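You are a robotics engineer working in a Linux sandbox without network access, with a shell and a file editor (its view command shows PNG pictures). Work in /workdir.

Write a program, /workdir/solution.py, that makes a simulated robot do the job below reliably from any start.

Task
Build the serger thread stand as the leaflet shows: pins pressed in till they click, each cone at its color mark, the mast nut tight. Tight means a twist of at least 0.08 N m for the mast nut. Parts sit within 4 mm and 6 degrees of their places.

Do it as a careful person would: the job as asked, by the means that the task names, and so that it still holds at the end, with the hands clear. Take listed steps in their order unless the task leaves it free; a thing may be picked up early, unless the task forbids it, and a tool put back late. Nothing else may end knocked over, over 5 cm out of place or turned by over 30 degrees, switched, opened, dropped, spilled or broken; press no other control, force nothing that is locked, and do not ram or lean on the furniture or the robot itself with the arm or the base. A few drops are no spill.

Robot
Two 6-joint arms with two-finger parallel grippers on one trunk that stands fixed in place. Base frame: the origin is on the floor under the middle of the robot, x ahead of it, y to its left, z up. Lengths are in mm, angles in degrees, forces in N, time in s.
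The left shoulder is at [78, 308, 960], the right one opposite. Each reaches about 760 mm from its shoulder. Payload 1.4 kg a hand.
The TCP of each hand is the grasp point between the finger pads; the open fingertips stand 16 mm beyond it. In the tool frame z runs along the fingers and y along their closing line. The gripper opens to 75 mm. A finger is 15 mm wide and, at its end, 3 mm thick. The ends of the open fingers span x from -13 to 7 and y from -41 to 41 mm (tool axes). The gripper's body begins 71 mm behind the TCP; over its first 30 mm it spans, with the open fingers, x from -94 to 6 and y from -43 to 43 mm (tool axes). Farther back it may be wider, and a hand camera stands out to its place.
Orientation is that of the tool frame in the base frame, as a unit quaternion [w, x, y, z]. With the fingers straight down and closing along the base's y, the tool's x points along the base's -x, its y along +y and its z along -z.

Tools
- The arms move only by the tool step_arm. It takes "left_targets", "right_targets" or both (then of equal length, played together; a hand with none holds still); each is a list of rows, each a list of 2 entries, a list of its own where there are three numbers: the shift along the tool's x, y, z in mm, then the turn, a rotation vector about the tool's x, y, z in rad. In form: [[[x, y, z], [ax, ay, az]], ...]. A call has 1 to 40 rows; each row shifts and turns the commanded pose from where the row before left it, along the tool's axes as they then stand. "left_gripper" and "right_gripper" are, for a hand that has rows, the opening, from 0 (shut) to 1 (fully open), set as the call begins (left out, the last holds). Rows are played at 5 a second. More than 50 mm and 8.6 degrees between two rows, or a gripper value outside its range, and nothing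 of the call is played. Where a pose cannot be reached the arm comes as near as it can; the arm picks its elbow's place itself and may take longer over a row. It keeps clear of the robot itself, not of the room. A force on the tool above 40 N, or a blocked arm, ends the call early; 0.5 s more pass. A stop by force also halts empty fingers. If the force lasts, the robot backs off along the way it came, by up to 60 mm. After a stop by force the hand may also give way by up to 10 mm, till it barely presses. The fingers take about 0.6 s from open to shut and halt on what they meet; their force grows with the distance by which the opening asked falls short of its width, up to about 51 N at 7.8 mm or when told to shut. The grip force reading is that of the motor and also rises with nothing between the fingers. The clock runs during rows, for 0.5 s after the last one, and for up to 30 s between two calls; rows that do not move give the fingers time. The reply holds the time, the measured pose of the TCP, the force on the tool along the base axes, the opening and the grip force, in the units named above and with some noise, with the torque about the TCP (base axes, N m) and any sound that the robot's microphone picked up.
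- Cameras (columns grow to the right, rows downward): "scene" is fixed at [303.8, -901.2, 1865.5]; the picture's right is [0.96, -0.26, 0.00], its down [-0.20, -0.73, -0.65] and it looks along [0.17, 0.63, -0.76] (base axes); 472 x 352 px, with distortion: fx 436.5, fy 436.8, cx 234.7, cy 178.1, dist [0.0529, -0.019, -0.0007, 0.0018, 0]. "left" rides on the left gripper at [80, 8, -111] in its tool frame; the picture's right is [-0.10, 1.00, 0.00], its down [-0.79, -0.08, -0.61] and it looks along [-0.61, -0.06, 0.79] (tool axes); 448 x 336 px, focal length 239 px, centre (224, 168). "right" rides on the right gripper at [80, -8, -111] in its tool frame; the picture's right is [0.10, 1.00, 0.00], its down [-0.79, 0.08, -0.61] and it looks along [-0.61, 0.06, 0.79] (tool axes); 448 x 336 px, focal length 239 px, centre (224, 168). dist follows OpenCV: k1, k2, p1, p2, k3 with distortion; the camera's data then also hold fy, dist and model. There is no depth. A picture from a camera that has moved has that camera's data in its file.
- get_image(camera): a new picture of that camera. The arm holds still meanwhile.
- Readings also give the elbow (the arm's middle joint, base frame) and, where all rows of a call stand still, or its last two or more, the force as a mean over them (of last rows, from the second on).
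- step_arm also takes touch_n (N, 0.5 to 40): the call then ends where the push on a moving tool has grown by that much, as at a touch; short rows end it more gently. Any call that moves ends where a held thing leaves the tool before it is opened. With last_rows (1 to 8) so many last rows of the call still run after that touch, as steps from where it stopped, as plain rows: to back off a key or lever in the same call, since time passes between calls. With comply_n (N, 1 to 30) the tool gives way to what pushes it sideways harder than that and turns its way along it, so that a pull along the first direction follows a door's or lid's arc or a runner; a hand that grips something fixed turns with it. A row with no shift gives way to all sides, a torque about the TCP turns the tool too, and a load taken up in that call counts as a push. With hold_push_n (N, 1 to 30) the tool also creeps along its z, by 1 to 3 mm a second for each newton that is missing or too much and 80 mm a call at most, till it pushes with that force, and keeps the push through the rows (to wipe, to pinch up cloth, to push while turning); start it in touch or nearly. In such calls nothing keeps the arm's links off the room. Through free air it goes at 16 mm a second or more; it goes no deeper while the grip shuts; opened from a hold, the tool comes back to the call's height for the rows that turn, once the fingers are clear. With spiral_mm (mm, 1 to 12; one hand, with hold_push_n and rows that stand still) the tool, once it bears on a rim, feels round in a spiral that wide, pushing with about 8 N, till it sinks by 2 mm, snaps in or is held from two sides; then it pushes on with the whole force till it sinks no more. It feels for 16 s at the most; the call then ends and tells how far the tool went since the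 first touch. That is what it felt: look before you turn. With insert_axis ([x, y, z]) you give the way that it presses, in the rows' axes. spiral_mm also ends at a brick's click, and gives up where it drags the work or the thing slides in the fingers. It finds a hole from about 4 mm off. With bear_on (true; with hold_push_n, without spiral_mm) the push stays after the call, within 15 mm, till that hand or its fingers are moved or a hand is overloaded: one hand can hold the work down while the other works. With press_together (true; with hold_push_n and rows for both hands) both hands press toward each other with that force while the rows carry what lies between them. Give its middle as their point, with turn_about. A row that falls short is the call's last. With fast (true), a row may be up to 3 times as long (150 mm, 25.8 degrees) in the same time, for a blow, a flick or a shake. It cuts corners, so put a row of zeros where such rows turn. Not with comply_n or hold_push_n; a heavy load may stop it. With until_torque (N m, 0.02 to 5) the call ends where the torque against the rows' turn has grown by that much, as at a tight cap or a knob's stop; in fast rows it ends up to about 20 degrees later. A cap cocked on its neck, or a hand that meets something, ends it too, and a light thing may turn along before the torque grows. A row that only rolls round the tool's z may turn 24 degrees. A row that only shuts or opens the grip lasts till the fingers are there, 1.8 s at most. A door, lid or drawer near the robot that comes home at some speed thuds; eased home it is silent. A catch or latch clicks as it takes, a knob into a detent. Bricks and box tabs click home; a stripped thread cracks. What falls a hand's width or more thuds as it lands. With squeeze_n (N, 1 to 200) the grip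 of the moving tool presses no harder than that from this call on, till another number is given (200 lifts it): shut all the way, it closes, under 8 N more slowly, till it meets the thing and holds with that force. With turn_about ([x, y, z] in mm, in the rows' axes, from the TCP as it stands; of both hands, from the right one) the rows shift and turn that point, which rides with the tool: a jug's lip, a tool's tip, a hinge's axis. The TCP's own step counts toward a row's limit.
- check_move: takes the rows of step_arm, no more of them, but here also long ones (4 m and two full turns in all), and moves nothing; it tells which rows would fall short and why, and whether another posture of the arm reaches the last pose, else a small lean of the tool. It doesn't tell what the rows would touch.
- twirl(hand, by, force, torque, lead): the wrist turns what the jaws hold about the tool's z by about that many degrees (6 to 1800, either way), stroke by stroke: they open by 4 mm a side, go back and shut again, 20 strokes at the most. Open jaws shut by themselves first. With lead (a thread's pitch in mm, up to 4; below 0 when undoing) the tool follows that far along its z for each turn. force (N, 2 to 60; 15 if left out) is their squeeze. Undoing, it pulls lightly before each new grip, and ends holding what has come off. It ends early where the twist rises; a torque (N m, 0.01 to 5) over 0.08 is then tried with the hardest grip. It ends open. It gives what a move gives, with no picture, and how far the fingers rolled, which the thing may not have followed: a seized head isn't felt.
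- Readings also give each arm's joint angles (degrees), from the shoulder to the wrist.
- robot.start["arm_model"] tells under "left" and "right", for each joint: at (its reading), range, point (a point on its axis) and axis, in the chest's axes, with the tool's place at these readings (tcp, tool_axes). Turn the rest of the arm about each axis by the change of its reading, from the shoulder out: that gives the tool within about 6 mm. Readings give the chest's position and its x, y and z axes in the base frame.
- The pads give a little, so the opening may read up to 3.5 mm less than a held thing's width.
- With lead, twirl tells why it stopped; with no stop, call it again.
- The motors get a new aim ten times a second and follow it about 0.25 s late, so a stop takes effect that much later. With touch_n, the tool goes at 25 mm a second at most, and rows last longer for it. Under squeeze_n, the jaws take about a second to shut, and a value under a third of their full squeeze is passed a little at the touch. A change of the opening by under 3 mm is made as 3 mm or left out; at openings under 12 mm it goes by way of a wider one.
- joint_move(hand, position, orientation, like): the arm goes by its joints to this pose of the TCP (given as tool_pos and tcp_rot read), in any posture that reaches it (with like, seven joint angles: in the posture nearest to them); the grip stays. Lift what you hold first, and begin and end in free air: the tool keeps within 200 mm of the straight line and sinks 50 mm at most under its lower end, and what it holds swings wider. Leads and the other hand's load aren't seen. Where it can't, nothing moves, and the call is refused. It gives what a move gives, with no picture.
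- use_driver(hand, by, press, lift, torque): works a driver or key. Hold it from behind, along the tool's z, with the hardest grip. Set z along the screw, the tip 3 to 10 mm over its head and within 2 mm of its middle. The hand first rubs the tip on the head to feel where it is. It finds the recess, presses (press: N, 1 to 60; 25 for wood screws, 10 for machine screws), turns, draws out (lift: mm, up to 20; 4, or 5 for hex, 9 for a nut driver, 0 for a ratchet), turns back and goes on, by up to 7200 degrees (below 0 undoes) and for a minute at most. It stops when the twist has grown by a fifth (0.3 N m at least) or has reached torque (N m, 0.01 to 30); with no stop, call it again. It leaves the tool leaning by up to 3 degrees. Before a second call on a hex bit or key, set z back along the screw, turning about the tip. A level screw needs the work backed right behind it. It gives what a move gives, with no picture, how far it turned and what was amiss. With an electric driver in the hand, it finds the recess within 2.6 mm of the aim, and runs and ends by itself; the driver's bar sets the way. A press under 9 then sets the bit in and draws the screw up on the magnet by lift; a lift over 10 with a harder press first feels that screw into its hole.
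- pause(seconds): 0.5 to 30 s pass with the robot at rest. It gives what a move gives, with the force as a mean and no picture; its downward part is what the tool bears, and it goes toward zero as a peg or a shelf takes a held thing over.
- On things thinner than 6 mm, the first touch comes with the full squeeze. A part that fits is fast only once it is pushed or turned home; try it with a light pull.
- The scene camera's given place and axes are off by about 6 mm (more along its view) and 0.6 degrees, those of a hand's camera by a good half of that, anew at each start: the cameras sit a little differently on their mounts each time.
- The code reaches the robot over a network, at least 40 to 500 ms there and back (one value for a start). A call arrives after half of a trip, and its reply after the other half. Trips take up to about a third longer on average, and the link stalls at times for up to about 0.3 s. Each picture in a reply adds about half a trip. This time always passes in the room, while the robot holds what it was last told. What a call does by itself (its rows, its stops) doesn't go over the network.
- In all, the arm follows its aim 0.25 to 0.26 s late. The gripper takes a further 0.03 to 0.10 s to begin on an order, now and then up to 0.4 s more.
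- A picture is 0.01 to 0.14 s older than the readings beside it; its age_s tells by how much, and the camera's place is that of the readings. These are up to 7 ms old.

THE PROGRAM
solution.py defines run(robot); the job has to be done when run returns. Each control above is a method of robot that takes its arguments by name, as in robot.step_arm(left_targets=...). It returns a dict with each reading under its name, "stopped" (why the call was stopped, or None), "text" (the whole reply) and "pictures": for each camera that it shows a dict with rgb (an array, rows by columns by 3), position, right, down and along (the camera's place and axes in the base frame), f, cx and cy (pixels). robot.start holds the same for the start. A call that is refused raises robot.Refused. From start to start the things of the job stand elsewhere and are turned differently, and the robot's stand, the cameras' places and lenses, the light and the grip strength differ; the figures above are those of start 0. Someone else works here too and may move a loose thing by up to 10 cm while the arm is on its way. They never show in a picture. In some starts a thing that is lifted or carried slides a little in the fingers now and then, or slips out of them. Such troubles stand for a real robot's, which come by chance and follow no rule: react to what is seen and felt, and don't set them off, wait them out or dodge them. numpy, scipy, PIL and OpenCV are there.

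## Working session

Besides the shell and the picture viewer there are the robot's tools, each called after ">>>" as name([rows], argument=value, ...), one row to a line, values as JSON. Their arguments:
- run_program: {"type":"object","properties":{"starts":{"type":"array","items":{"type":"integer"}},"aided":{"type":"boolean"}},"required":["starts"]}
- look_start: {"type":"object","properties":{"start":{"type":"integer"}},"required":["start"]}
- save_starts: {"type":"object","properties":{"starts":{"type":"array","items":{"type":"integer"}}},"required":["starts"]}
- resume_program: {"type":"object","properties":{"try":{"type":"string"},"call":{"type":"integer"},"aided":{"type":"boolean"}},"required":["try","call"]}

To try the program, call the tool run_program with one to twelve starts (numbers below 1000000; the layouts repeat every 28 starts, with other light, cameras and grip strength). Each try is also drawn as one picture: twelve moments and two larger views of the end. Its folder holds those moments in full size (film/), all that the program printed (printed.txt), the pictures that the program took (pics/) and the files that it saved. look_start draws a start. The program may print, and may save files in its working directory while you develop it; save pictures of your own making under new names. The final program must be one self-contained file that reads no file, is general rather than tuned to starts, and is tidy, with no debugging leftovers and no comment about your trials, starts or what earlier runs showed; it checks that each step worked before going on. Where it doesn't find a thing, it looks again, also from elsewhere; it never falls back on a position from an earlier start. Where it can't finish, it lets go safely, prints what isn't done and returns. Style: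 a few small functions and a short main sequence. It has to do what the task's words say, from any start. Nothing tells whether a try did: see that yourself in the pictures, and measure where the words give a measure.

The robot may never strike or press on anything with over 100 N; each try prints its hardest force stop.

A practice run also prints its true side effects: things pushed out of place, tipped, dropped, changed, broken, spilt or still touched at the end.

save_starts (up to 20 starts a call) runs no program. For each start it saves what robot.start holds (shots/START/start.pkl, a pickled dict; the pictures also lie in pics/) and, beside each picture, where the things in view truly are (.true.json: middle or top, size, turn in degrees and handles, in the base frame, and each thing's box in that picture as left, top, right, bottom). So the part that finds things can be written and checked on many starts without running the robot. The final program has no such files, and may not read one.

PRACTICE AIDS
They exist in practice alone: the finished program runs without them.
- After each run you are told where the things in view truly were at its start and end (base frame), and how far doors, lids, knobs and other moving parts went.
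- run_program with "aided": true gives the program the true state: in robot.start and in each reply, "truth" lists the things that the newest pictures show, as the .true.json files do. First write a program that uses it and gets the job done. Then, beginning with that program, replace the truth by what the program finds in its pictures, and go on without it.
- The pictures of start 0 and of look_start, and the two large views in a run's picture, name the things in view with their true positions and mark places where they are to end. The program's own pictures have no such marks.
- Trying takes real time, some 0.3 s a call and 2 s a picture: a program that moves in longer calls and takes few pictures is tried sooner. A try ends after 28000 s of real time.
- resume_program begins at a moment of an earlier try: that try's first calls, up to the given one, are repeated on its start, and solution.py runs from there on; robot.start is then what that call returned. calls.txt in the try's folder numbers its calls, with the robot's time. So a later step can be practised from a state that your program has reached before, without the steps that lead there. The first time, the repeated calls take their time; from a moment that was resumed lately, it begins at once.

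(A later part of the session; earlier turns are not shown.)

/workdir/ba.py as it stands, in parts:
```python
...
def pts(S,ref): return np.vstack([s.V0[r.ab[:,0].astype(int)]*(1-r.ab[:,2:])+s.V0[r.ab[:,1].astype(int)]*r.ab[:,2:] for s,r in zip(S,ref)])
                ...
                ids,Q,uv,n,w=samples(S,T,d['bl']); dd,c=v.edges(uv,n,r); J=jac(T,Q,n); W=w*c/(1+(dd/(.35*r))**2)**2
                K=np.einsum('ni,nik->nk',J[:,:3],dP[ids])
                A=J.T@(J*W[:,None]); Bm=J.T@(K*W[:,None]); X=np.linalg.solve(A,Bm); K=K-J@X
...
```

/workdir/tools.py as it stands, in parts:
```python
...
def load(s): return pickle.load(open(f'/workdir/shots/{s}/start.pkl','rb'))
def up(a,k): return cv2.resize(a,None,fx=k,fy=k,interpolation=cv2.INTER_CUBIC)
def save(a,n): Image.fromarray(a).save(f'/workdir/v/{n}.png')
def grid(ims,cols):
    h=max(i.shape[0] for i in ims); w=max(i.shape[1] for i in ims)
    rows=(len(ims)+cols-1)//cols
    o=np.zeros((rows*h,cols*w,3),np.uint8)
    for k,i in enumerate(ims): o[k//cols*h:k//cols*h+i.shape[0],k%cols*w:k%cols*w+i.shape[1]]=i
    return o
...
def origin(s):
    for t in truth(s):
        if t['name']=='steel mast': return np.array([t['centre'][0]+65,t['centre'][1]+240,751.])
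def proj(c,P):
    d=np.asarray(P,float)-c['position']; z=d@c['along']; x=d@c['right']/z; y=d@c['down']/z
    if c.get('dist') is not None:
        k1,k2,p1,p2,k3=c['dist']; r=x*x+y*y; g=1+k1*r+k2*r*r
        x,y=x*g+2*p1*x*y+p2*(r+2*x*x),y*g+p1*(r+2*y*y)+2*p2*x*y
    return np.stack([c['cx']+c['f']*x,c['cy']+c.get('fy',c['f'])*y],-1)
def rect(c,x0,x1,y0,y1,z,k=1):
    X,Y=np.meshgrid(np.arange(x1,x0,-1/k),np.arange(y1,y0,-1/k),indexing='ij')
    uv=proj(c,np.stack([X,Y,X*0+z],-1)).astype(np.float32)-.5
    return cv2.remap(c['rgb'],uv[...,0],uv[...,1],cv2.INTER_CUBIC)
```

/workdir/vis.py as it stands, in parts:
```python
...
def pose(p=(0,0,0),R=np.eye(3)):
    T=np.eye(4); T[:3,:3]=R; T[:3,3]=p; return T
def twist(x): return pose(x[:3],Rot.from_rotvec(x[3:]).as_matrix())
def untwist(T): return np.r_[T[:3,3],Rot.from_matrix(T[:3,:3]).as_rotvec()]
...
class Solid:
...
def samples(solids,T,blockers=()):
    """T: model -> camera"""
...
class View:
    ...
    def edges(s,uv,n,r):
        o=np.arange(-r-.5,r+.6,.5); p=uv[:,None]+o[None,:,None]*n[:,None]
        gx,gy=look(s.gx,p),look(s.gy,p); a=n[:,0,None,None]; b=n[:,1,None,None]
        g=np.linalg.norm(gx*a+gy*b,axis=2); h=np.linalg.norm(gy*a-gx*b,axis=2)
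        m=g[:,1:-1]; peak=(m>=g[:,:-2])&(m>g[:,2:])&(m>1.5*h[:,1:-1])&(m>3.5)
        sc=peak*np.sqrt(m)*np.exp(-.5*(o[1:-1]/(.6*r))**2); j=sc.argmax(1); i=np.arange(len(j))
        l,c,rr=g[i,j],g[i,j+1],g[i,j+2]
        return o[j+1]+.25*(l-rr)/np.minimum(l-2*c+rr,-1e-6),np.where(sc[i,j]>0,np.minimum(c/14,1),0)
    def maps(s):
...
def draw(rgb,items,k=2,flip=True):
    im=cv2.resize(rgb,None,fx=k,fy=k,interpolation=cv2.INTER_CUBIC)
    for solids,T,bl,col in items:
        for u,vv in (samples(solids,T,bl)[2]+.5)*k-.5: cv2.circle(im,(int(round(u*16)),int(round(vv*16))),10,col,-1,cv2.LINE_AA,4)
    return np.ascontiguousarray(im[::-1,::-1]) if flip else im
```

View /workdir/v/a.png

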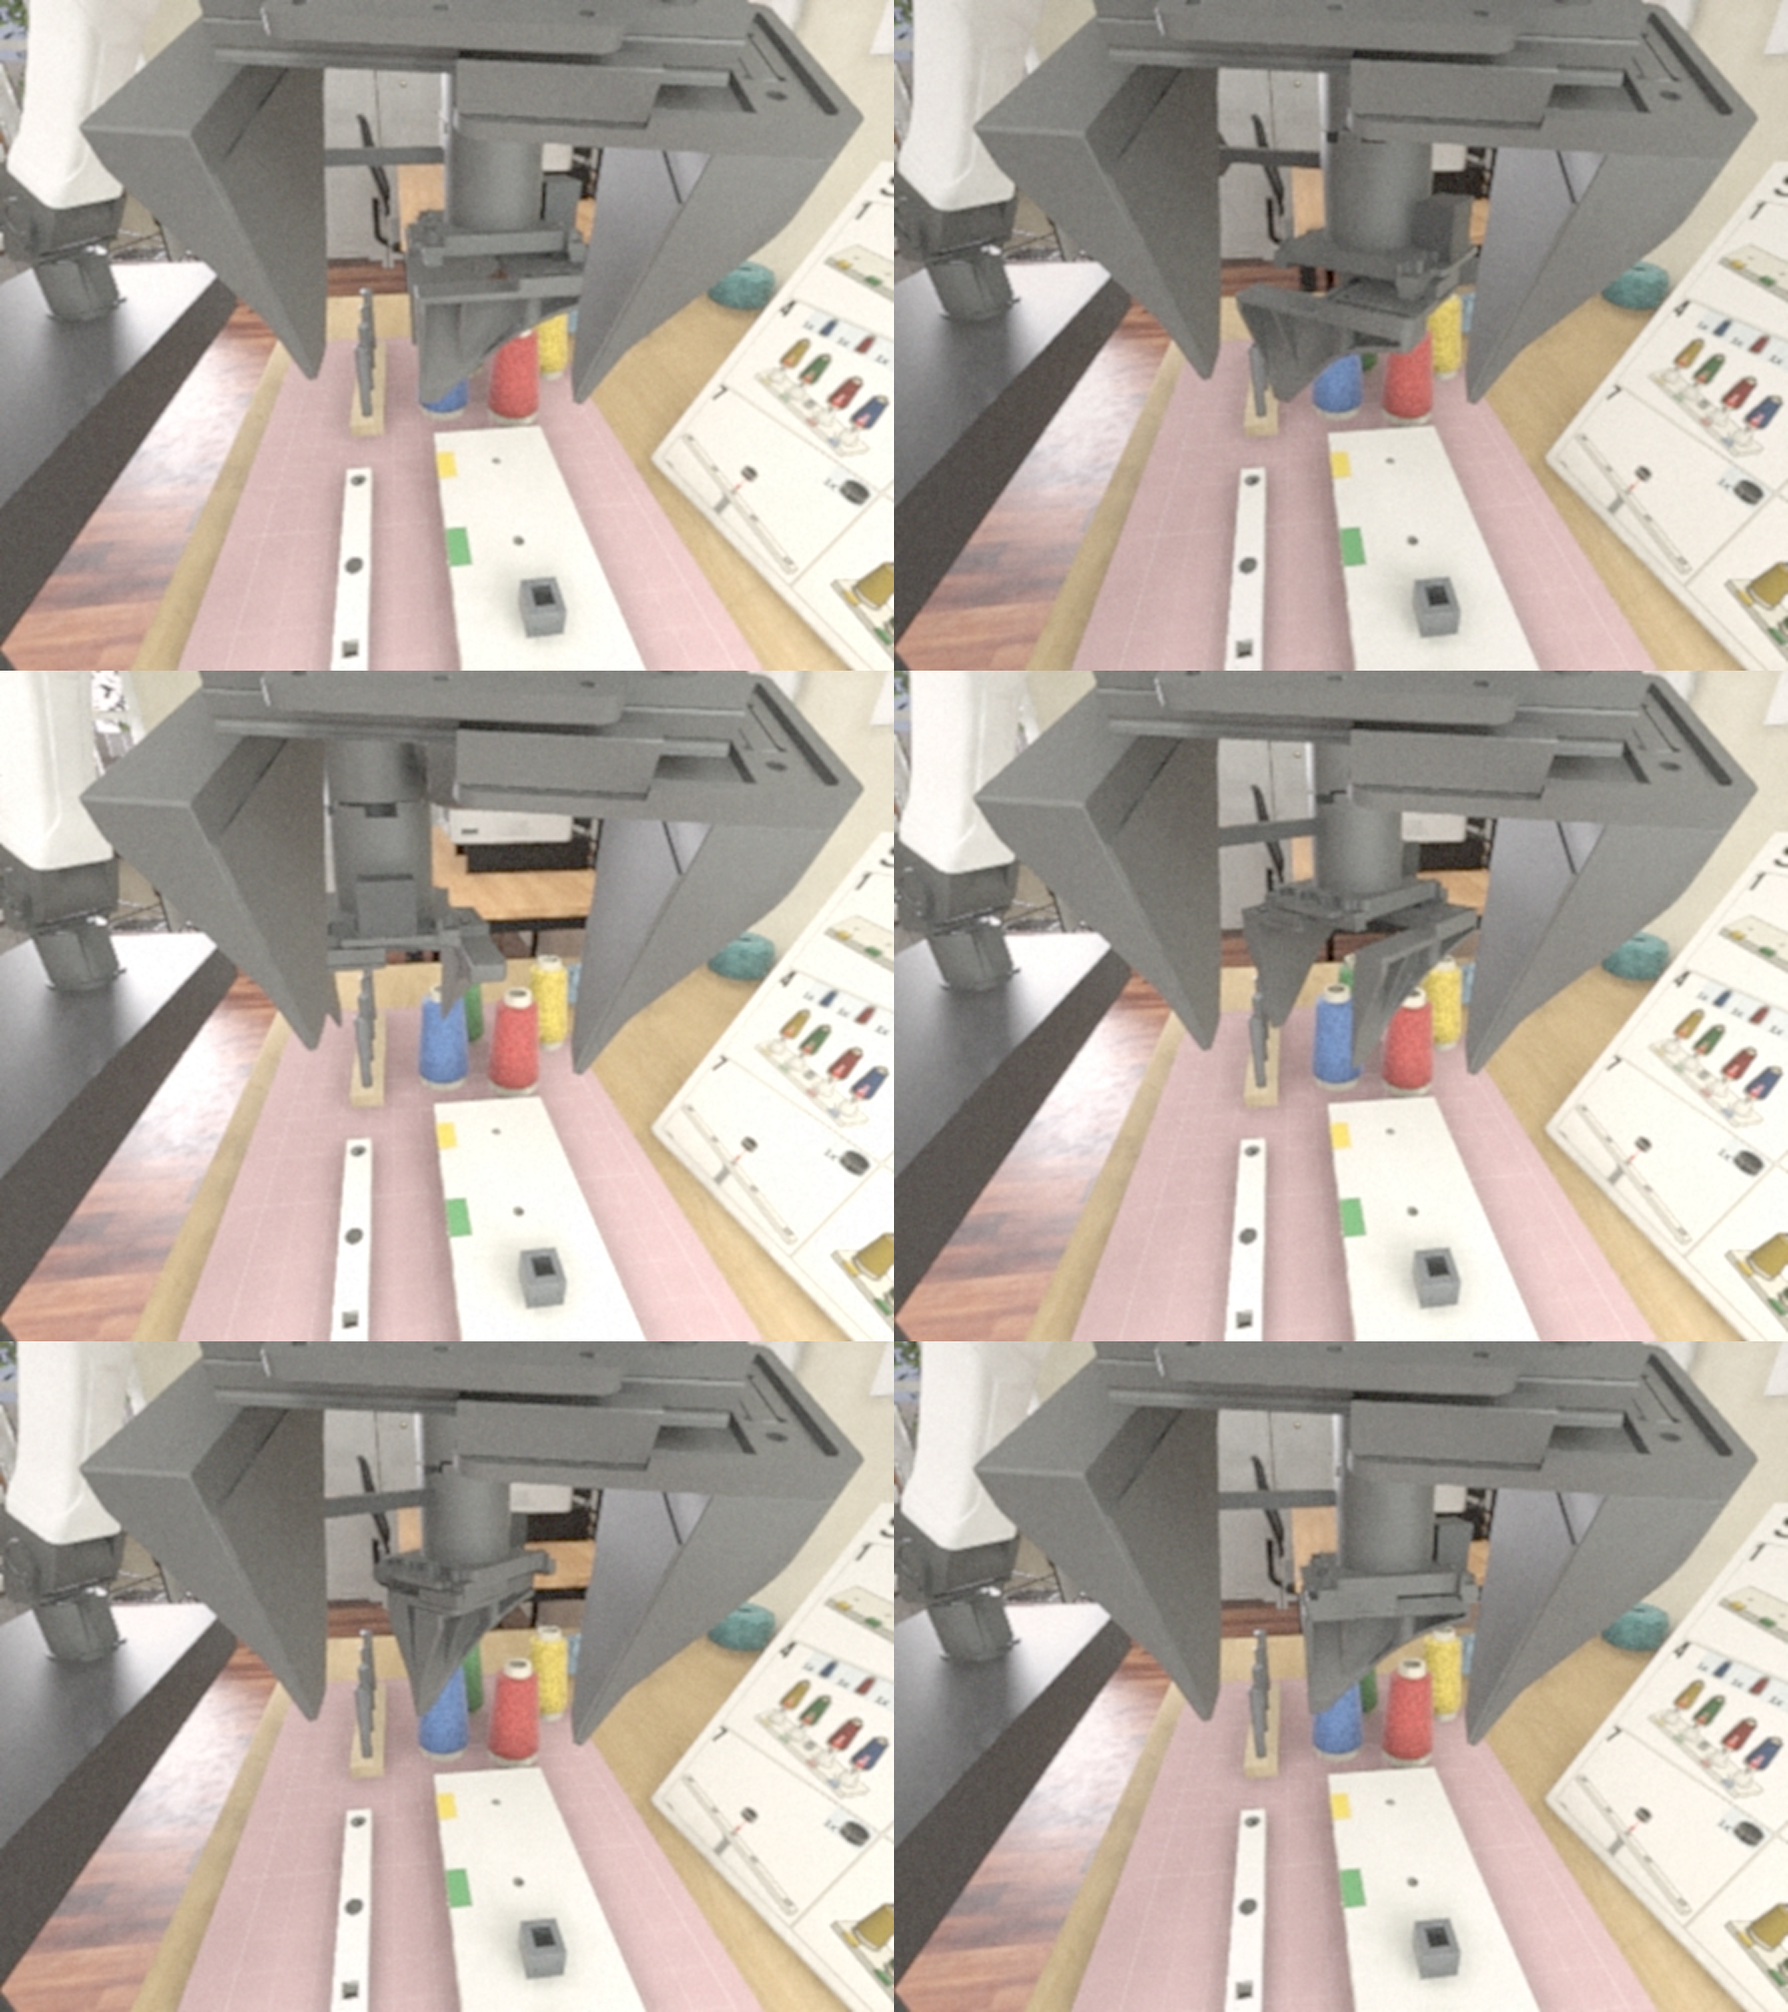

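View /workdir/v/b.png

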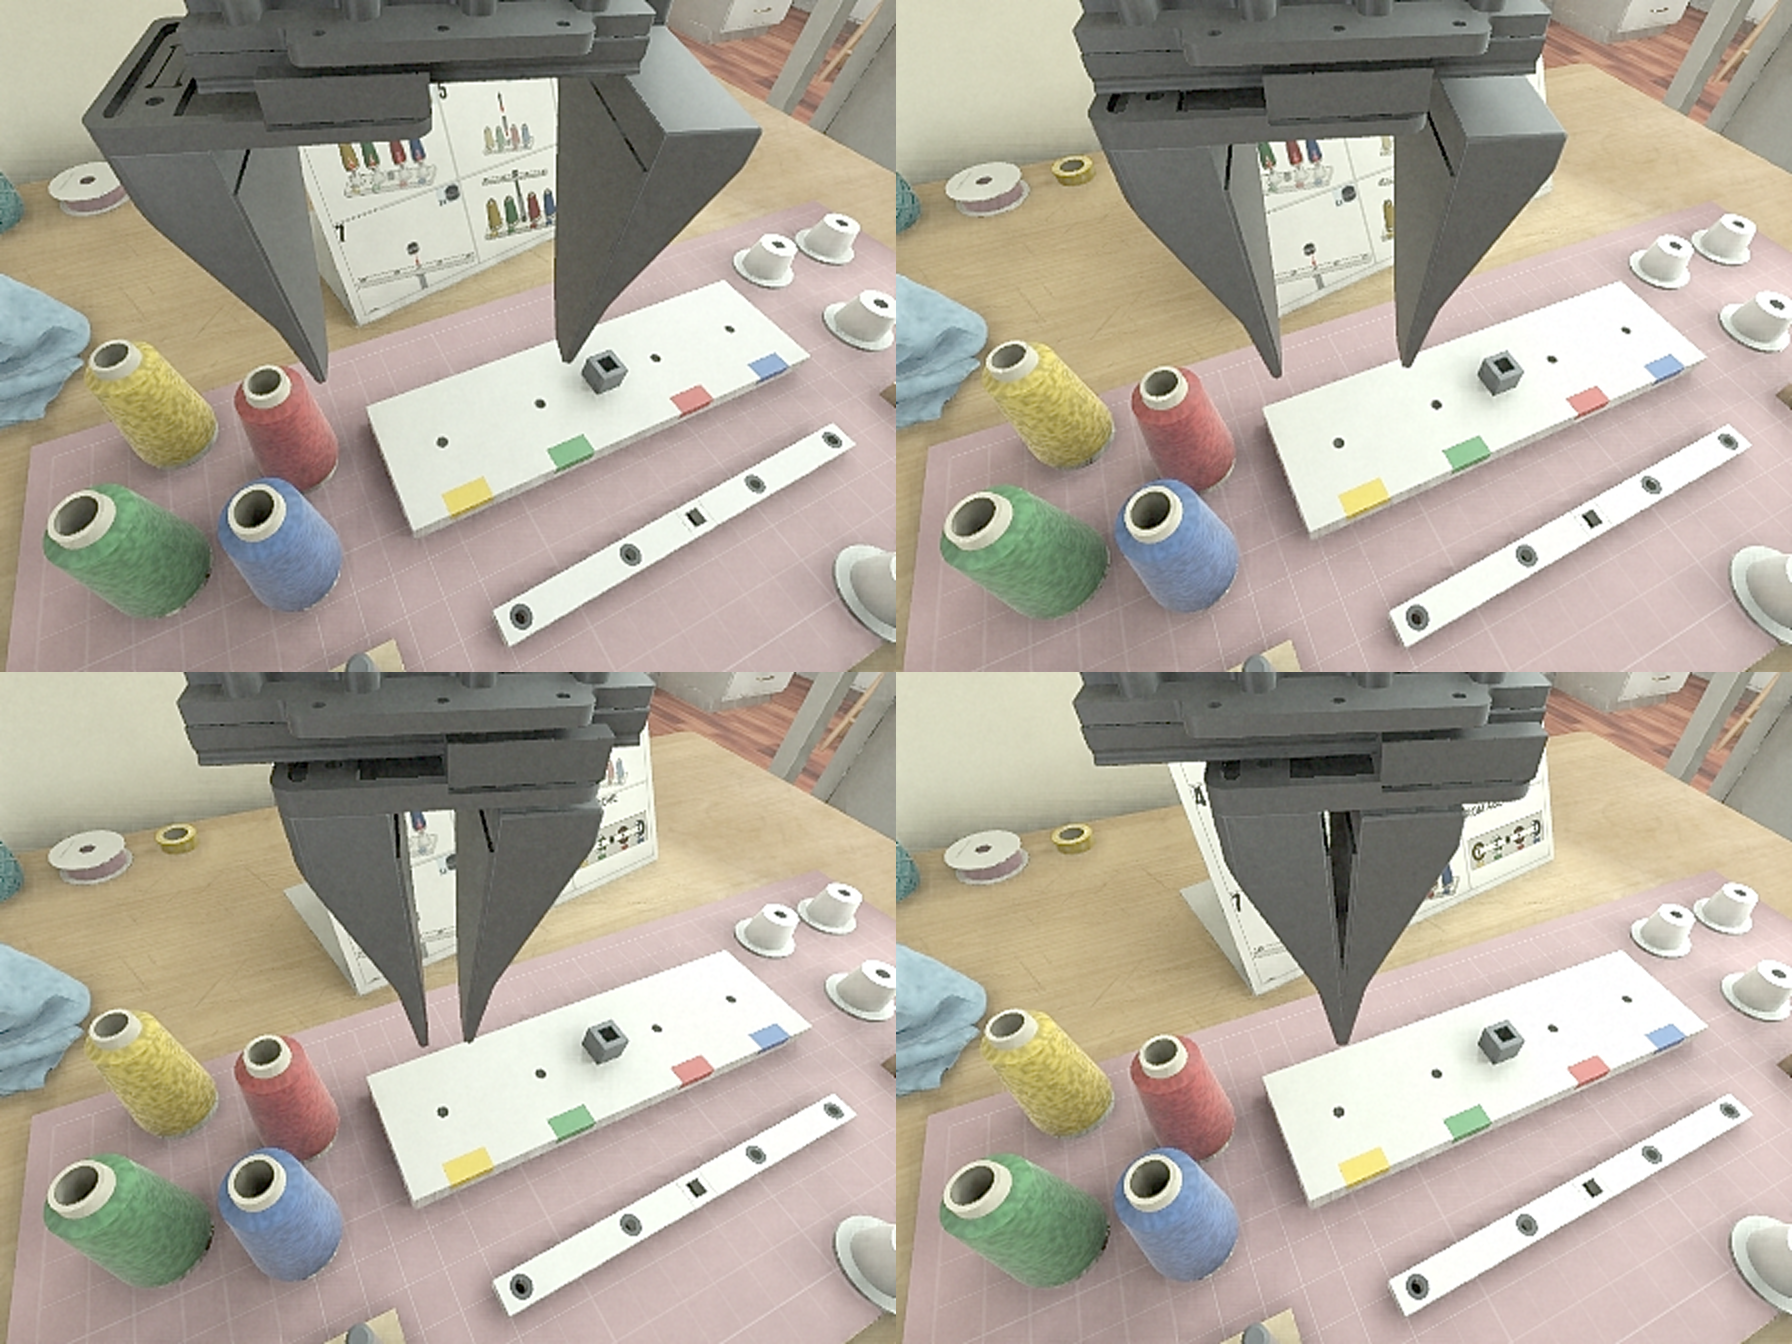

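```bash
cd /workdir; export OMP_NUM_THREADS=1 OPENBLAS_NUM_THREADS=1; cat > t3.py <<'E'
from tools import *; from model0 import *
np.set_printoptions(precision=1,suppress=True,linewidth=200)
L=pickle.load(open('runs/006_start25/log.pkl','rb'))
print([l[1][l[0]+'_opening'] for l in L])
def tri(a,b,sg,o1=75,o2=37.5):
    A=[];y=[]
    for (u,v),o in ((a,o1),(b,o2)):
        uv=np.array([448-u/2,336-v/2])-.5; d=MOUNT['left'][:3,:3]@np.r_[(uv-C)/F,1]; d/=np.linalg.norm(d)
        M=np.eye(3)-np.outer(d,d); A.append(M); y.append(M@(MOUNT['left'][:3,3]-[0,sg*o/2,0]))
    return np.linalg.lstsq(np.vstack(A),np.hstack(y),rcond=None)[0]
for n,a,b in [('tip out',(574,360),(516,366)),('tip in',(563,361),(506,366)),('in kink',(556,338),(501,343)),('k1',(606,315),(540,322)),('k2',(735,190),(650,195)),('D',(761,129),(671,133)),('Din',(668,131),(570,137)),('padtop',(643,170),(552,175))]:
    print(n,tri(a,b,-1))
for n,a,b in [('tip out',(318,383),(376,378)),('in kink',(326,358),(383,354)),('k1',(280,338),(346,333)),('k2',(140,214),(224,208)),('D',(84,123),(193,113)),('plate',(430,133),(530,130))]:
    print(n,tri(a,b,1))
g=lambda i:L[i][2]['pictures'][L[i][0]]['rgb'][::-1,::-1]
gam=lambda a:(255*(a/255.)**.6).astype('uint8')
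save(grid([up(gam(g(i)[40:230,120:340]),4) for i in (20,21,22,23)],2),'a')
E
python3 t3.py
```

```text
[75.0, 56.0, 38.0, 23.0, 11.0, 0.0, 75.0, 75.0, 75.0, 75.0, 75.0, 75.0, 75.0, 75.0, 56.0, 38.0, 23.0, 11.0, 0.0, 75.0, 74.8, 74.8, 74.8, 74.8, 74.8, 74.8]
tip out [-1.3 -3.1 15. ]
tip in [-3.2 -0.5 17.7]
in kink [-12.6  -0.5  17.7]
k1 [ 0.  -6.9 -8.1]
k2 [  0.4 -24.3 -48.3]
D [ -4.  -26.4 -59.5]
Din [  0.5  -4.1 -62.6]
padtop [ -0.3  -2.4 -54.2]
tip out [-5.4  4.2 22. ]
in kink [-13.    1.5  19.3]
k1 [-6.4 10.  -1.4]
k2 [-13.9  31.5 -41. ]
D [ -5.1  25.7 -67.2]
plate [ -2.2 -34.6 -63.1]
```

View /workdir/v/a.png

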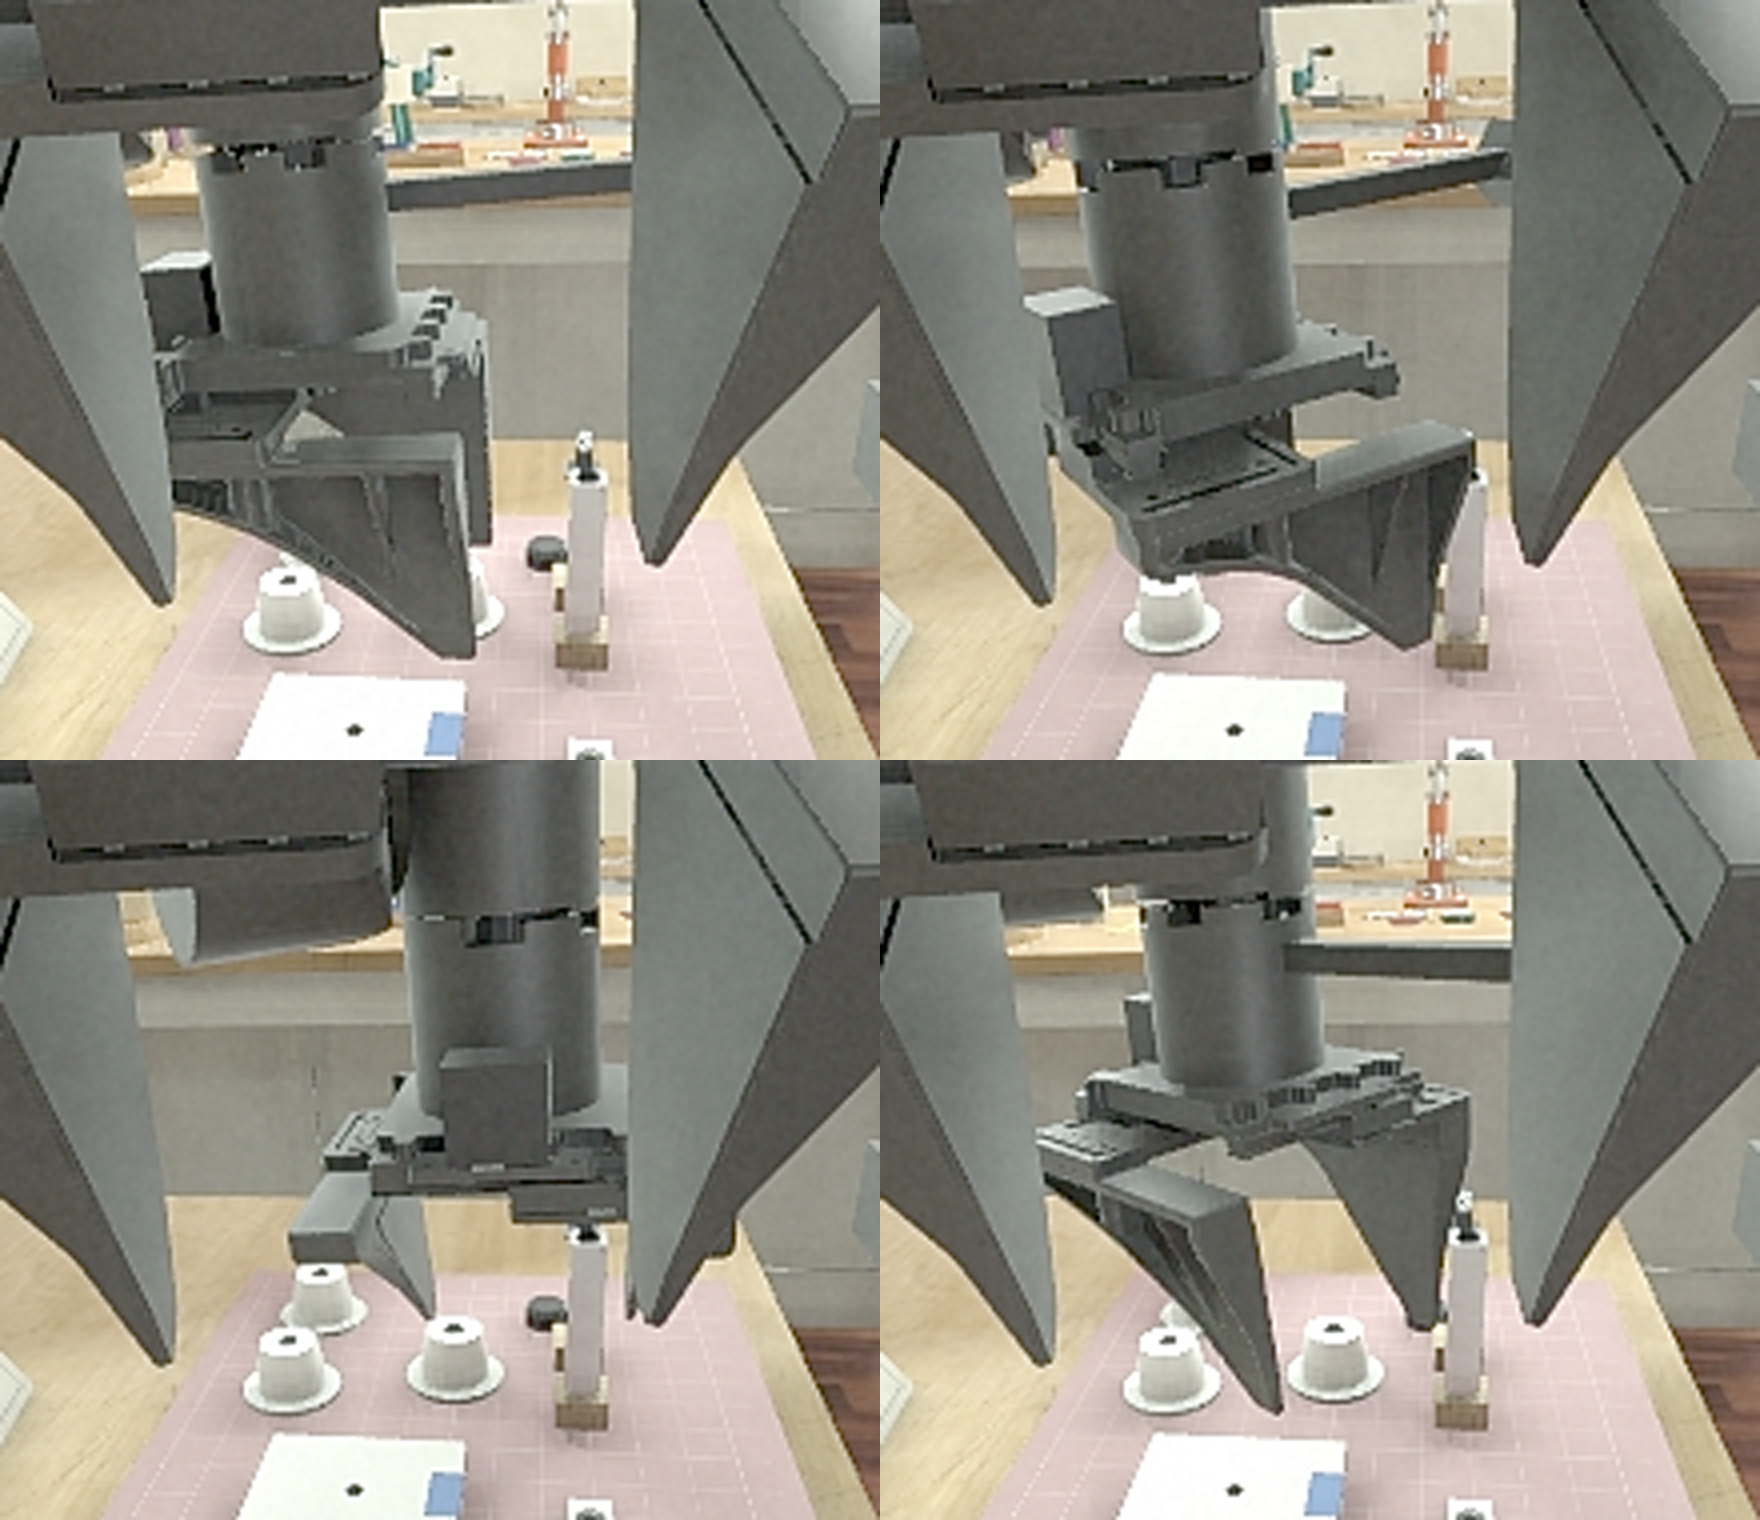

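```bash
cd /workdir; export OMP_NUM_THREADS=1 OPENBLAS_NUM_THREADS=1; cat > fba.py <<'E'
from tools import *; from model0 import *
from ba import pts
np.set_printoptions(precision=2,suppress=True,linewidth=200)
def nominal(h):
    s=1 if h=='left' else -1
    al=np.array([-80,-8*s,104.]); al/=np.linalg.norm(al); r=np.array([-8*s,80,0.]); r/=np.linalg.norm(r)
    return pose([80,8*s,-111],np.array([r,np.cross(al,r),al]).T)
p=dict(xf0=4,xf1=4,xf2=4,xf3=3,z0=15,t0=3,xr0=-7,z1=-7,t1=7.5,xr1=-27,g1=.6,z2=-47,t2=24,g2=2,xr2=-64,z3=-62,t3=25)
def fingers(p,op):
    p=type('o',(),p); S=[]
    for s in(1,-1):
        sec=lambda xf,xr,g,t,z,tr:[(xf,s*(op/2+g),z),(xf,s*(op/2+t),z),(xr,s*(op/2+g),z),(xr,s*(op/2+tr),z)]
        a=sec(p.xf0,p.xr0,0,p.t0,p.z0,p.t0); b=sec(p.xf1,p.xr1,p.g1,p.t1,p.z1,4); c=sec(p.xf2,p.xr2,p.g2,p.t2,p.z2,12); d=sec(p.xf3,p.xr2,p.g2,p.t3,p.z3,12)
        S+=[Solid(a+b,1.5),Solid(b+c+d,1.5)]
    return S
def sil(S,T):
    ids,P,uv,n,w=samples(S,T); E=np.vstack([s.E for s in S])[ids]; d=inv(T)[:3,3]-P
    k=((d*E[:,6:9]).sum(1)*(d*E[:,9:]).sum(1)<0)&(P[:,2]>-58)&(P[:,0]>-42)&((abs(E[:,5])>.1)|(P[:,2]>10))
    return ids[k],P[k],uv[k],n[k],w[k]
D={}
for s in range(28):
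    d=load(s)
    for h in('left','right'): D[s,h]=[(View(d['pictures'][h]['rgb']),75)]
for h,r,im in pickle.load(open('runs/006_start25/log.pkl','rb'))[:20]:
    if r[h+'_opening']<70: D[25,h]+=[(View(im['pictures'][h]['rgb']),r[h+'_opening'])]*3
X={k:np.zeros(6) for k in D}; keys=list(p); Pr=np.diag(1/np.array([2.5]*3+[.005]*3)**2)*.5
S=fingers(p,75)
for (s,h),vs in D.items():
    best=-1; M=vs[0][0].maps(); ids,P,uv,n,w=sil(S,inv(nominal(h))); b=np.round(np.arctan2(n[:,1],n[:,0])/np.pi*8).astype(int)%8
    g=np.arange(-10,10.1,1); t=np.array(np.meshgrid(g,g,g)).reshape(3,-1).T
    u=np.round(pix(at(inv(nominal(h)),P[None]+t[:,None]))).astype(int)
    sc=(M[b,np.clip(u[...,1],0,335),np.clip(u[...,0],0,447)]*w).sum(1)/w.sum(); X[s,h][:3]=t[sc.argmax()]
for r in (4,4,3,3,2,2,2,2,2,2,1.5,1.5,1.5,1.5):
    H=np.eye(len(keys))*.2; g=np.zeros(len(keys)); cache={}; keep={}; fs=[]
    for k,vs in D.items():
        T=inv(nominal(k[1]))@twist(X[k]); JJ=[];dd=[];WW=[]
        for v,op in vs:
            if op not in cache:
                S=fingers(p,op); P=pts(S,S); Solid.lazy=True
                cache[op]=S,np.stack([pts(fingers({**p,a:p[a]+1},op),S)-P for a in keys],2); Solid.lazy=False
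            S,dP=cache[op]; ids,Q,uv,n,w=sil(S,T); d,c=v.edges(uv,n,r); J=jac(T,Q,n)
            JJ.append(np.c_[J,np.einsum('ni,nik->nk',J[:,:3],dP[ids])]); dd.append(d); WW.append(w*c/(1+(d/(.35*r))**2)**2); fs.append(((abs(d)<.7)&(c>0)).mean())
        J=np.vstack(JJ); d=np.hstack(dd); W=np.hstack(WW); A=J.T@(J*W[:,None]); b=J.T@(W*d); A[:6,:6]+=Pr; b[:6]-=Pr@X[k]
        Ai=inv(A[:6,:6]); H+=A[6:,6:]-A[6:,:6]@Ai@A[:6,6:]; g+=b[6:]-A[6:,:6]@Ai@b[:6]; keep[k]=(Ai,A[:6,6:],b[:6])
    x=np.linalg.solve(H,g)
    for a,e in zip(keys,x): p[a]+=float(e)
    for k,(Ai,B,b) in keep.items(): X[k]=X[k]+Ai@(b-B@x)
    print(r,np.mean(fs).round(2),np.min(fs).round(2),abs(x).max().round(2))
print({k:round(a,2) for k,a in p.items()})
for h in('left','right'):
    A=np.array([X[s,h] for s in range(28)])*[1,1,1,57.3,57.3,57.3]; print(h,A.mean(0),A.std(0),abs(A).max(0))
    print(untwist(inv(nominal(h))@MOUNT[h])*[1,1,1,57.3,57.3,57.3])
ims=[]
for k,i in(((25,'left'),0),((25,'left'),10),((25,'right'),0),((3,'right'),0)):
    v,op=D[k][i]; ims.append(draw(v.rgb,[(fingers(p,op),inv(nominal(k[1]))@twist(X[k]),[],(255,0,0))]))
save(grid(ims,2),'a')
E
python3 fba.py
```

```text
4 0.47 0.1 4.33
4 0.86 0.21 2.96
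3 0.87 0.18 3.07
3 0.87 0.14 2.74
2 0.87 0.12 2.05
2 0.87 0.12 1.76
2 0.87 0.12 1.57
2 0.87 0.12 1.51
2 0.87 0.12 1.41
2 0.87 0.11 1.24
1.5 0.87 0.11 0.91
1.5 0.87 0.1 0.79
1.5 0.87 0.1 0.84
1.5 0.87 0.11 0.73
{'xf0': 5.99, 'xf1': 5.78, 'xf2': 6.04, 'xf3': 8.7, 'z0': 14.17, 't0': 2.7, 'xr0': -6.28, 'z1': -12.0, 't1': 7.53, 'xr1': -28.74, 'g1': 0.7, 'z2': -50.45, 't2': 23.36, 'g2': 3.31, 'xr2': -62.95, 'z3': -85.05, 't3': 22.29}
left [-0.34  0.02 -0.59  0.    0.01  0.06] [3.36 2.07 3.51 0.16 0.14 0.13] [8.57 3.78 7.63 0.41 0.34 0.33]
[-0.34 -1.56 -0.06 -0.04  0.07 -0.1 ]
right [0.33 0.64 0.53 0.09 0.01 0.  ] [2.91 1.97 3.64 0.16 0.14 0.11] [6.22 4.08 7.52 0.45 0.29 0.29]
[-1.29  0.07 -1.53 -0.04 -0.07  0.07]
```

View /workdir/v/a.png

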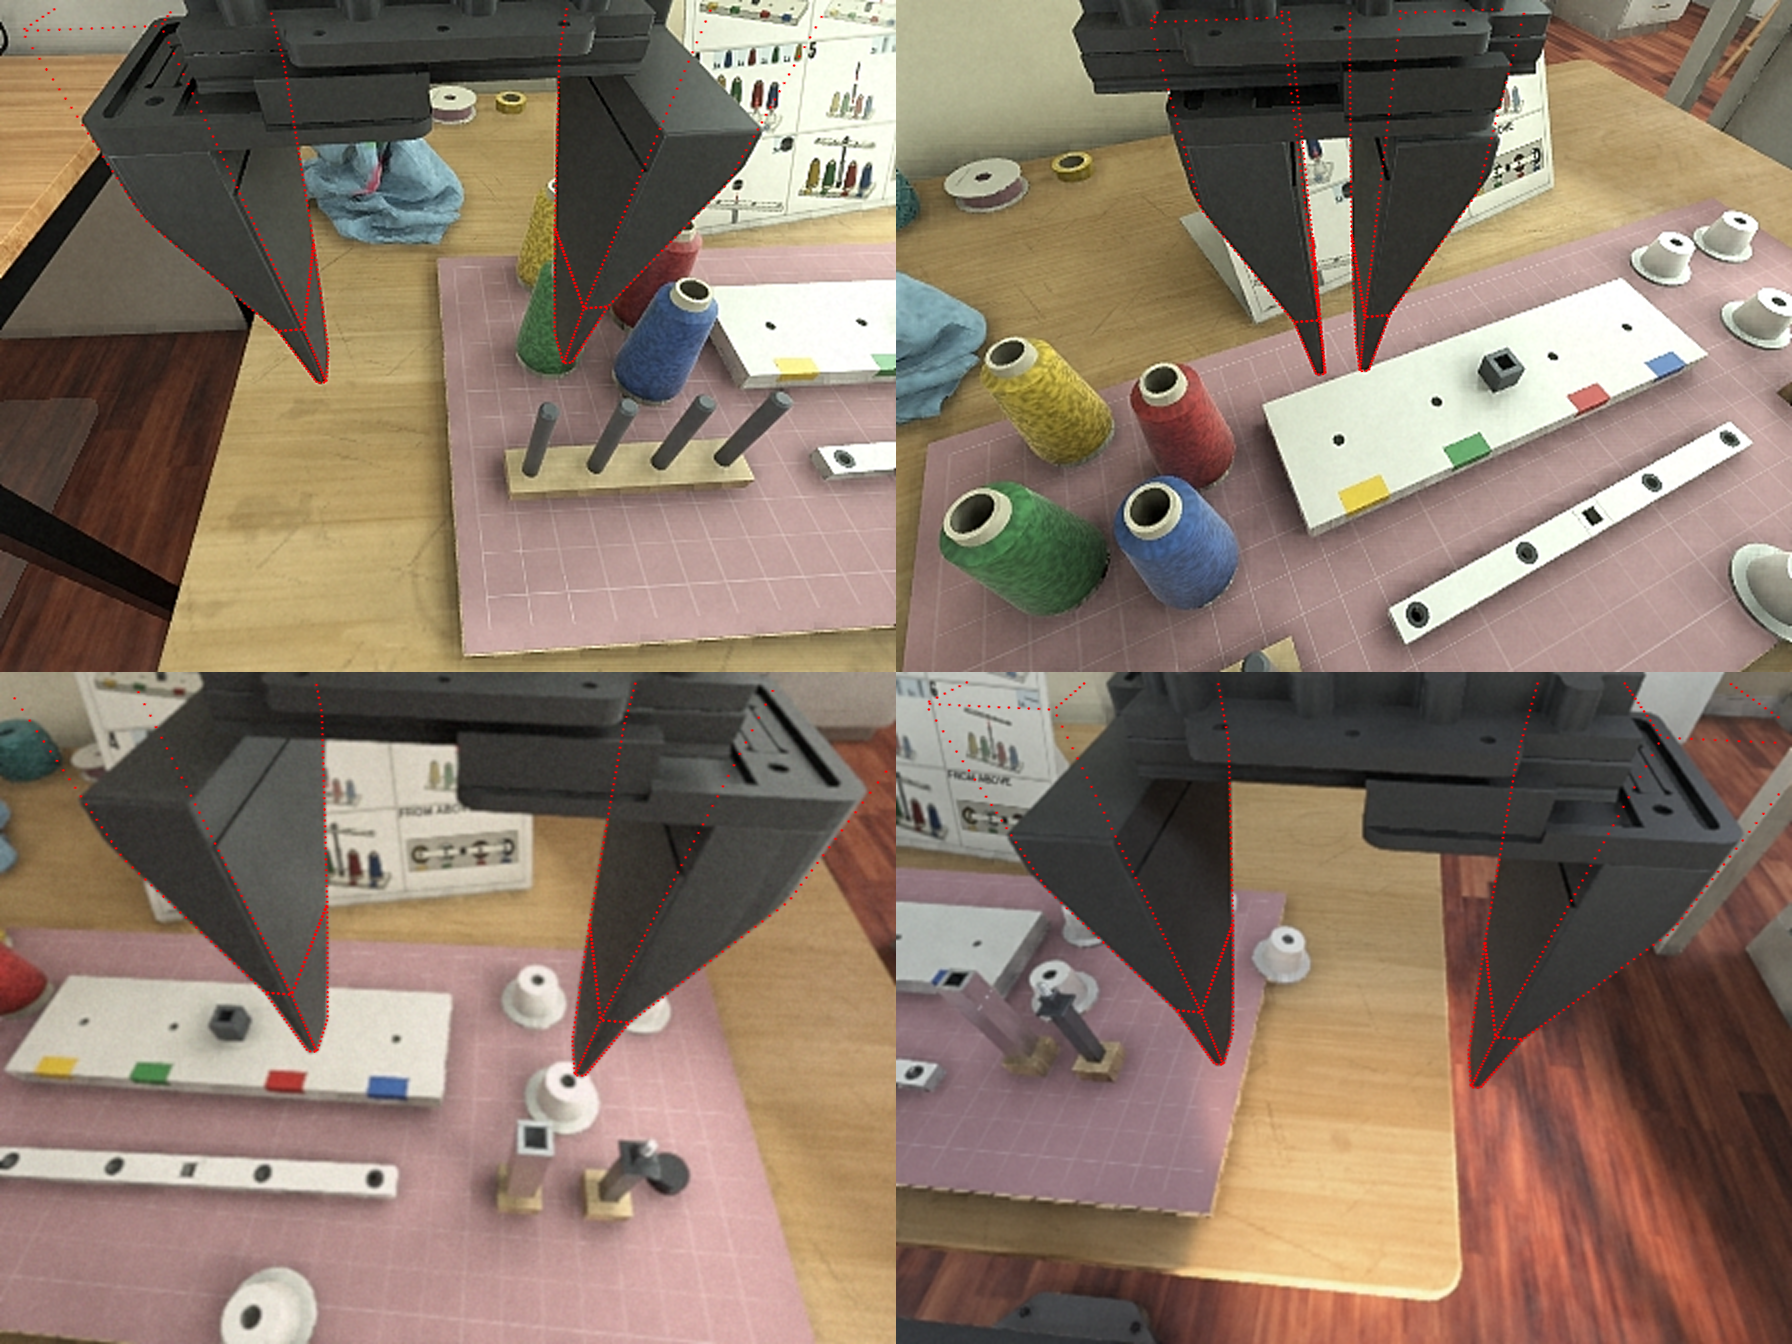

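```bash
cd /workdir; export OMP_NUM_THREADS=1 OPENBLAS_NUM_THREADS=1; cat > t4.py <<'E'
from tools import *
ims=[]
for s in range(28):
    o=origin(s); im=rect(load(s)['pictures']['scene'],o[0]+100,o[0]+500,o[1]-600,o[1]+700,740,.45).copy()
    cv2.putText(im,str(s),(5,25),0,.8,(255,255,0),2)
    for y in range(-600,700,200): cv2.line(im,(int((700-y)*.45),0),(int((700-y)*.45),400),(255,0,0) if y else (0,0,255))
    for x in (200,300,400): cv2.line(im,(0,int((500-x)*.45)),(900,int((500-x)*.45)),(255,0,0))
    ims.append(im)
save(grid(ims,3),'a')
ims=[]
for s in (0,3,8,20,5,10):
    c=load(s)['pictures']['scene']; im=up(c['rgb'],2).copy()
    x0,x1,y0,y1,z0,z1=-130,140,-400,400,840,893
    V=np.array([(x,y,z) for x in(x0,x1) for y in(y0,y1) for z in(z0,z1)]); uv=(proj(c,V)*2).astype(int)
    for i in range(8):
        for j in range(i):
            if bin(i^j).count('1')==1: cv2.line(im,tuple(uv[i]),tuple(uv[j]),(0,255,0))
    ims.append(im)
save(grid(ims,2),'b')
E
python3 t4.py
```

```text
(no output)
```

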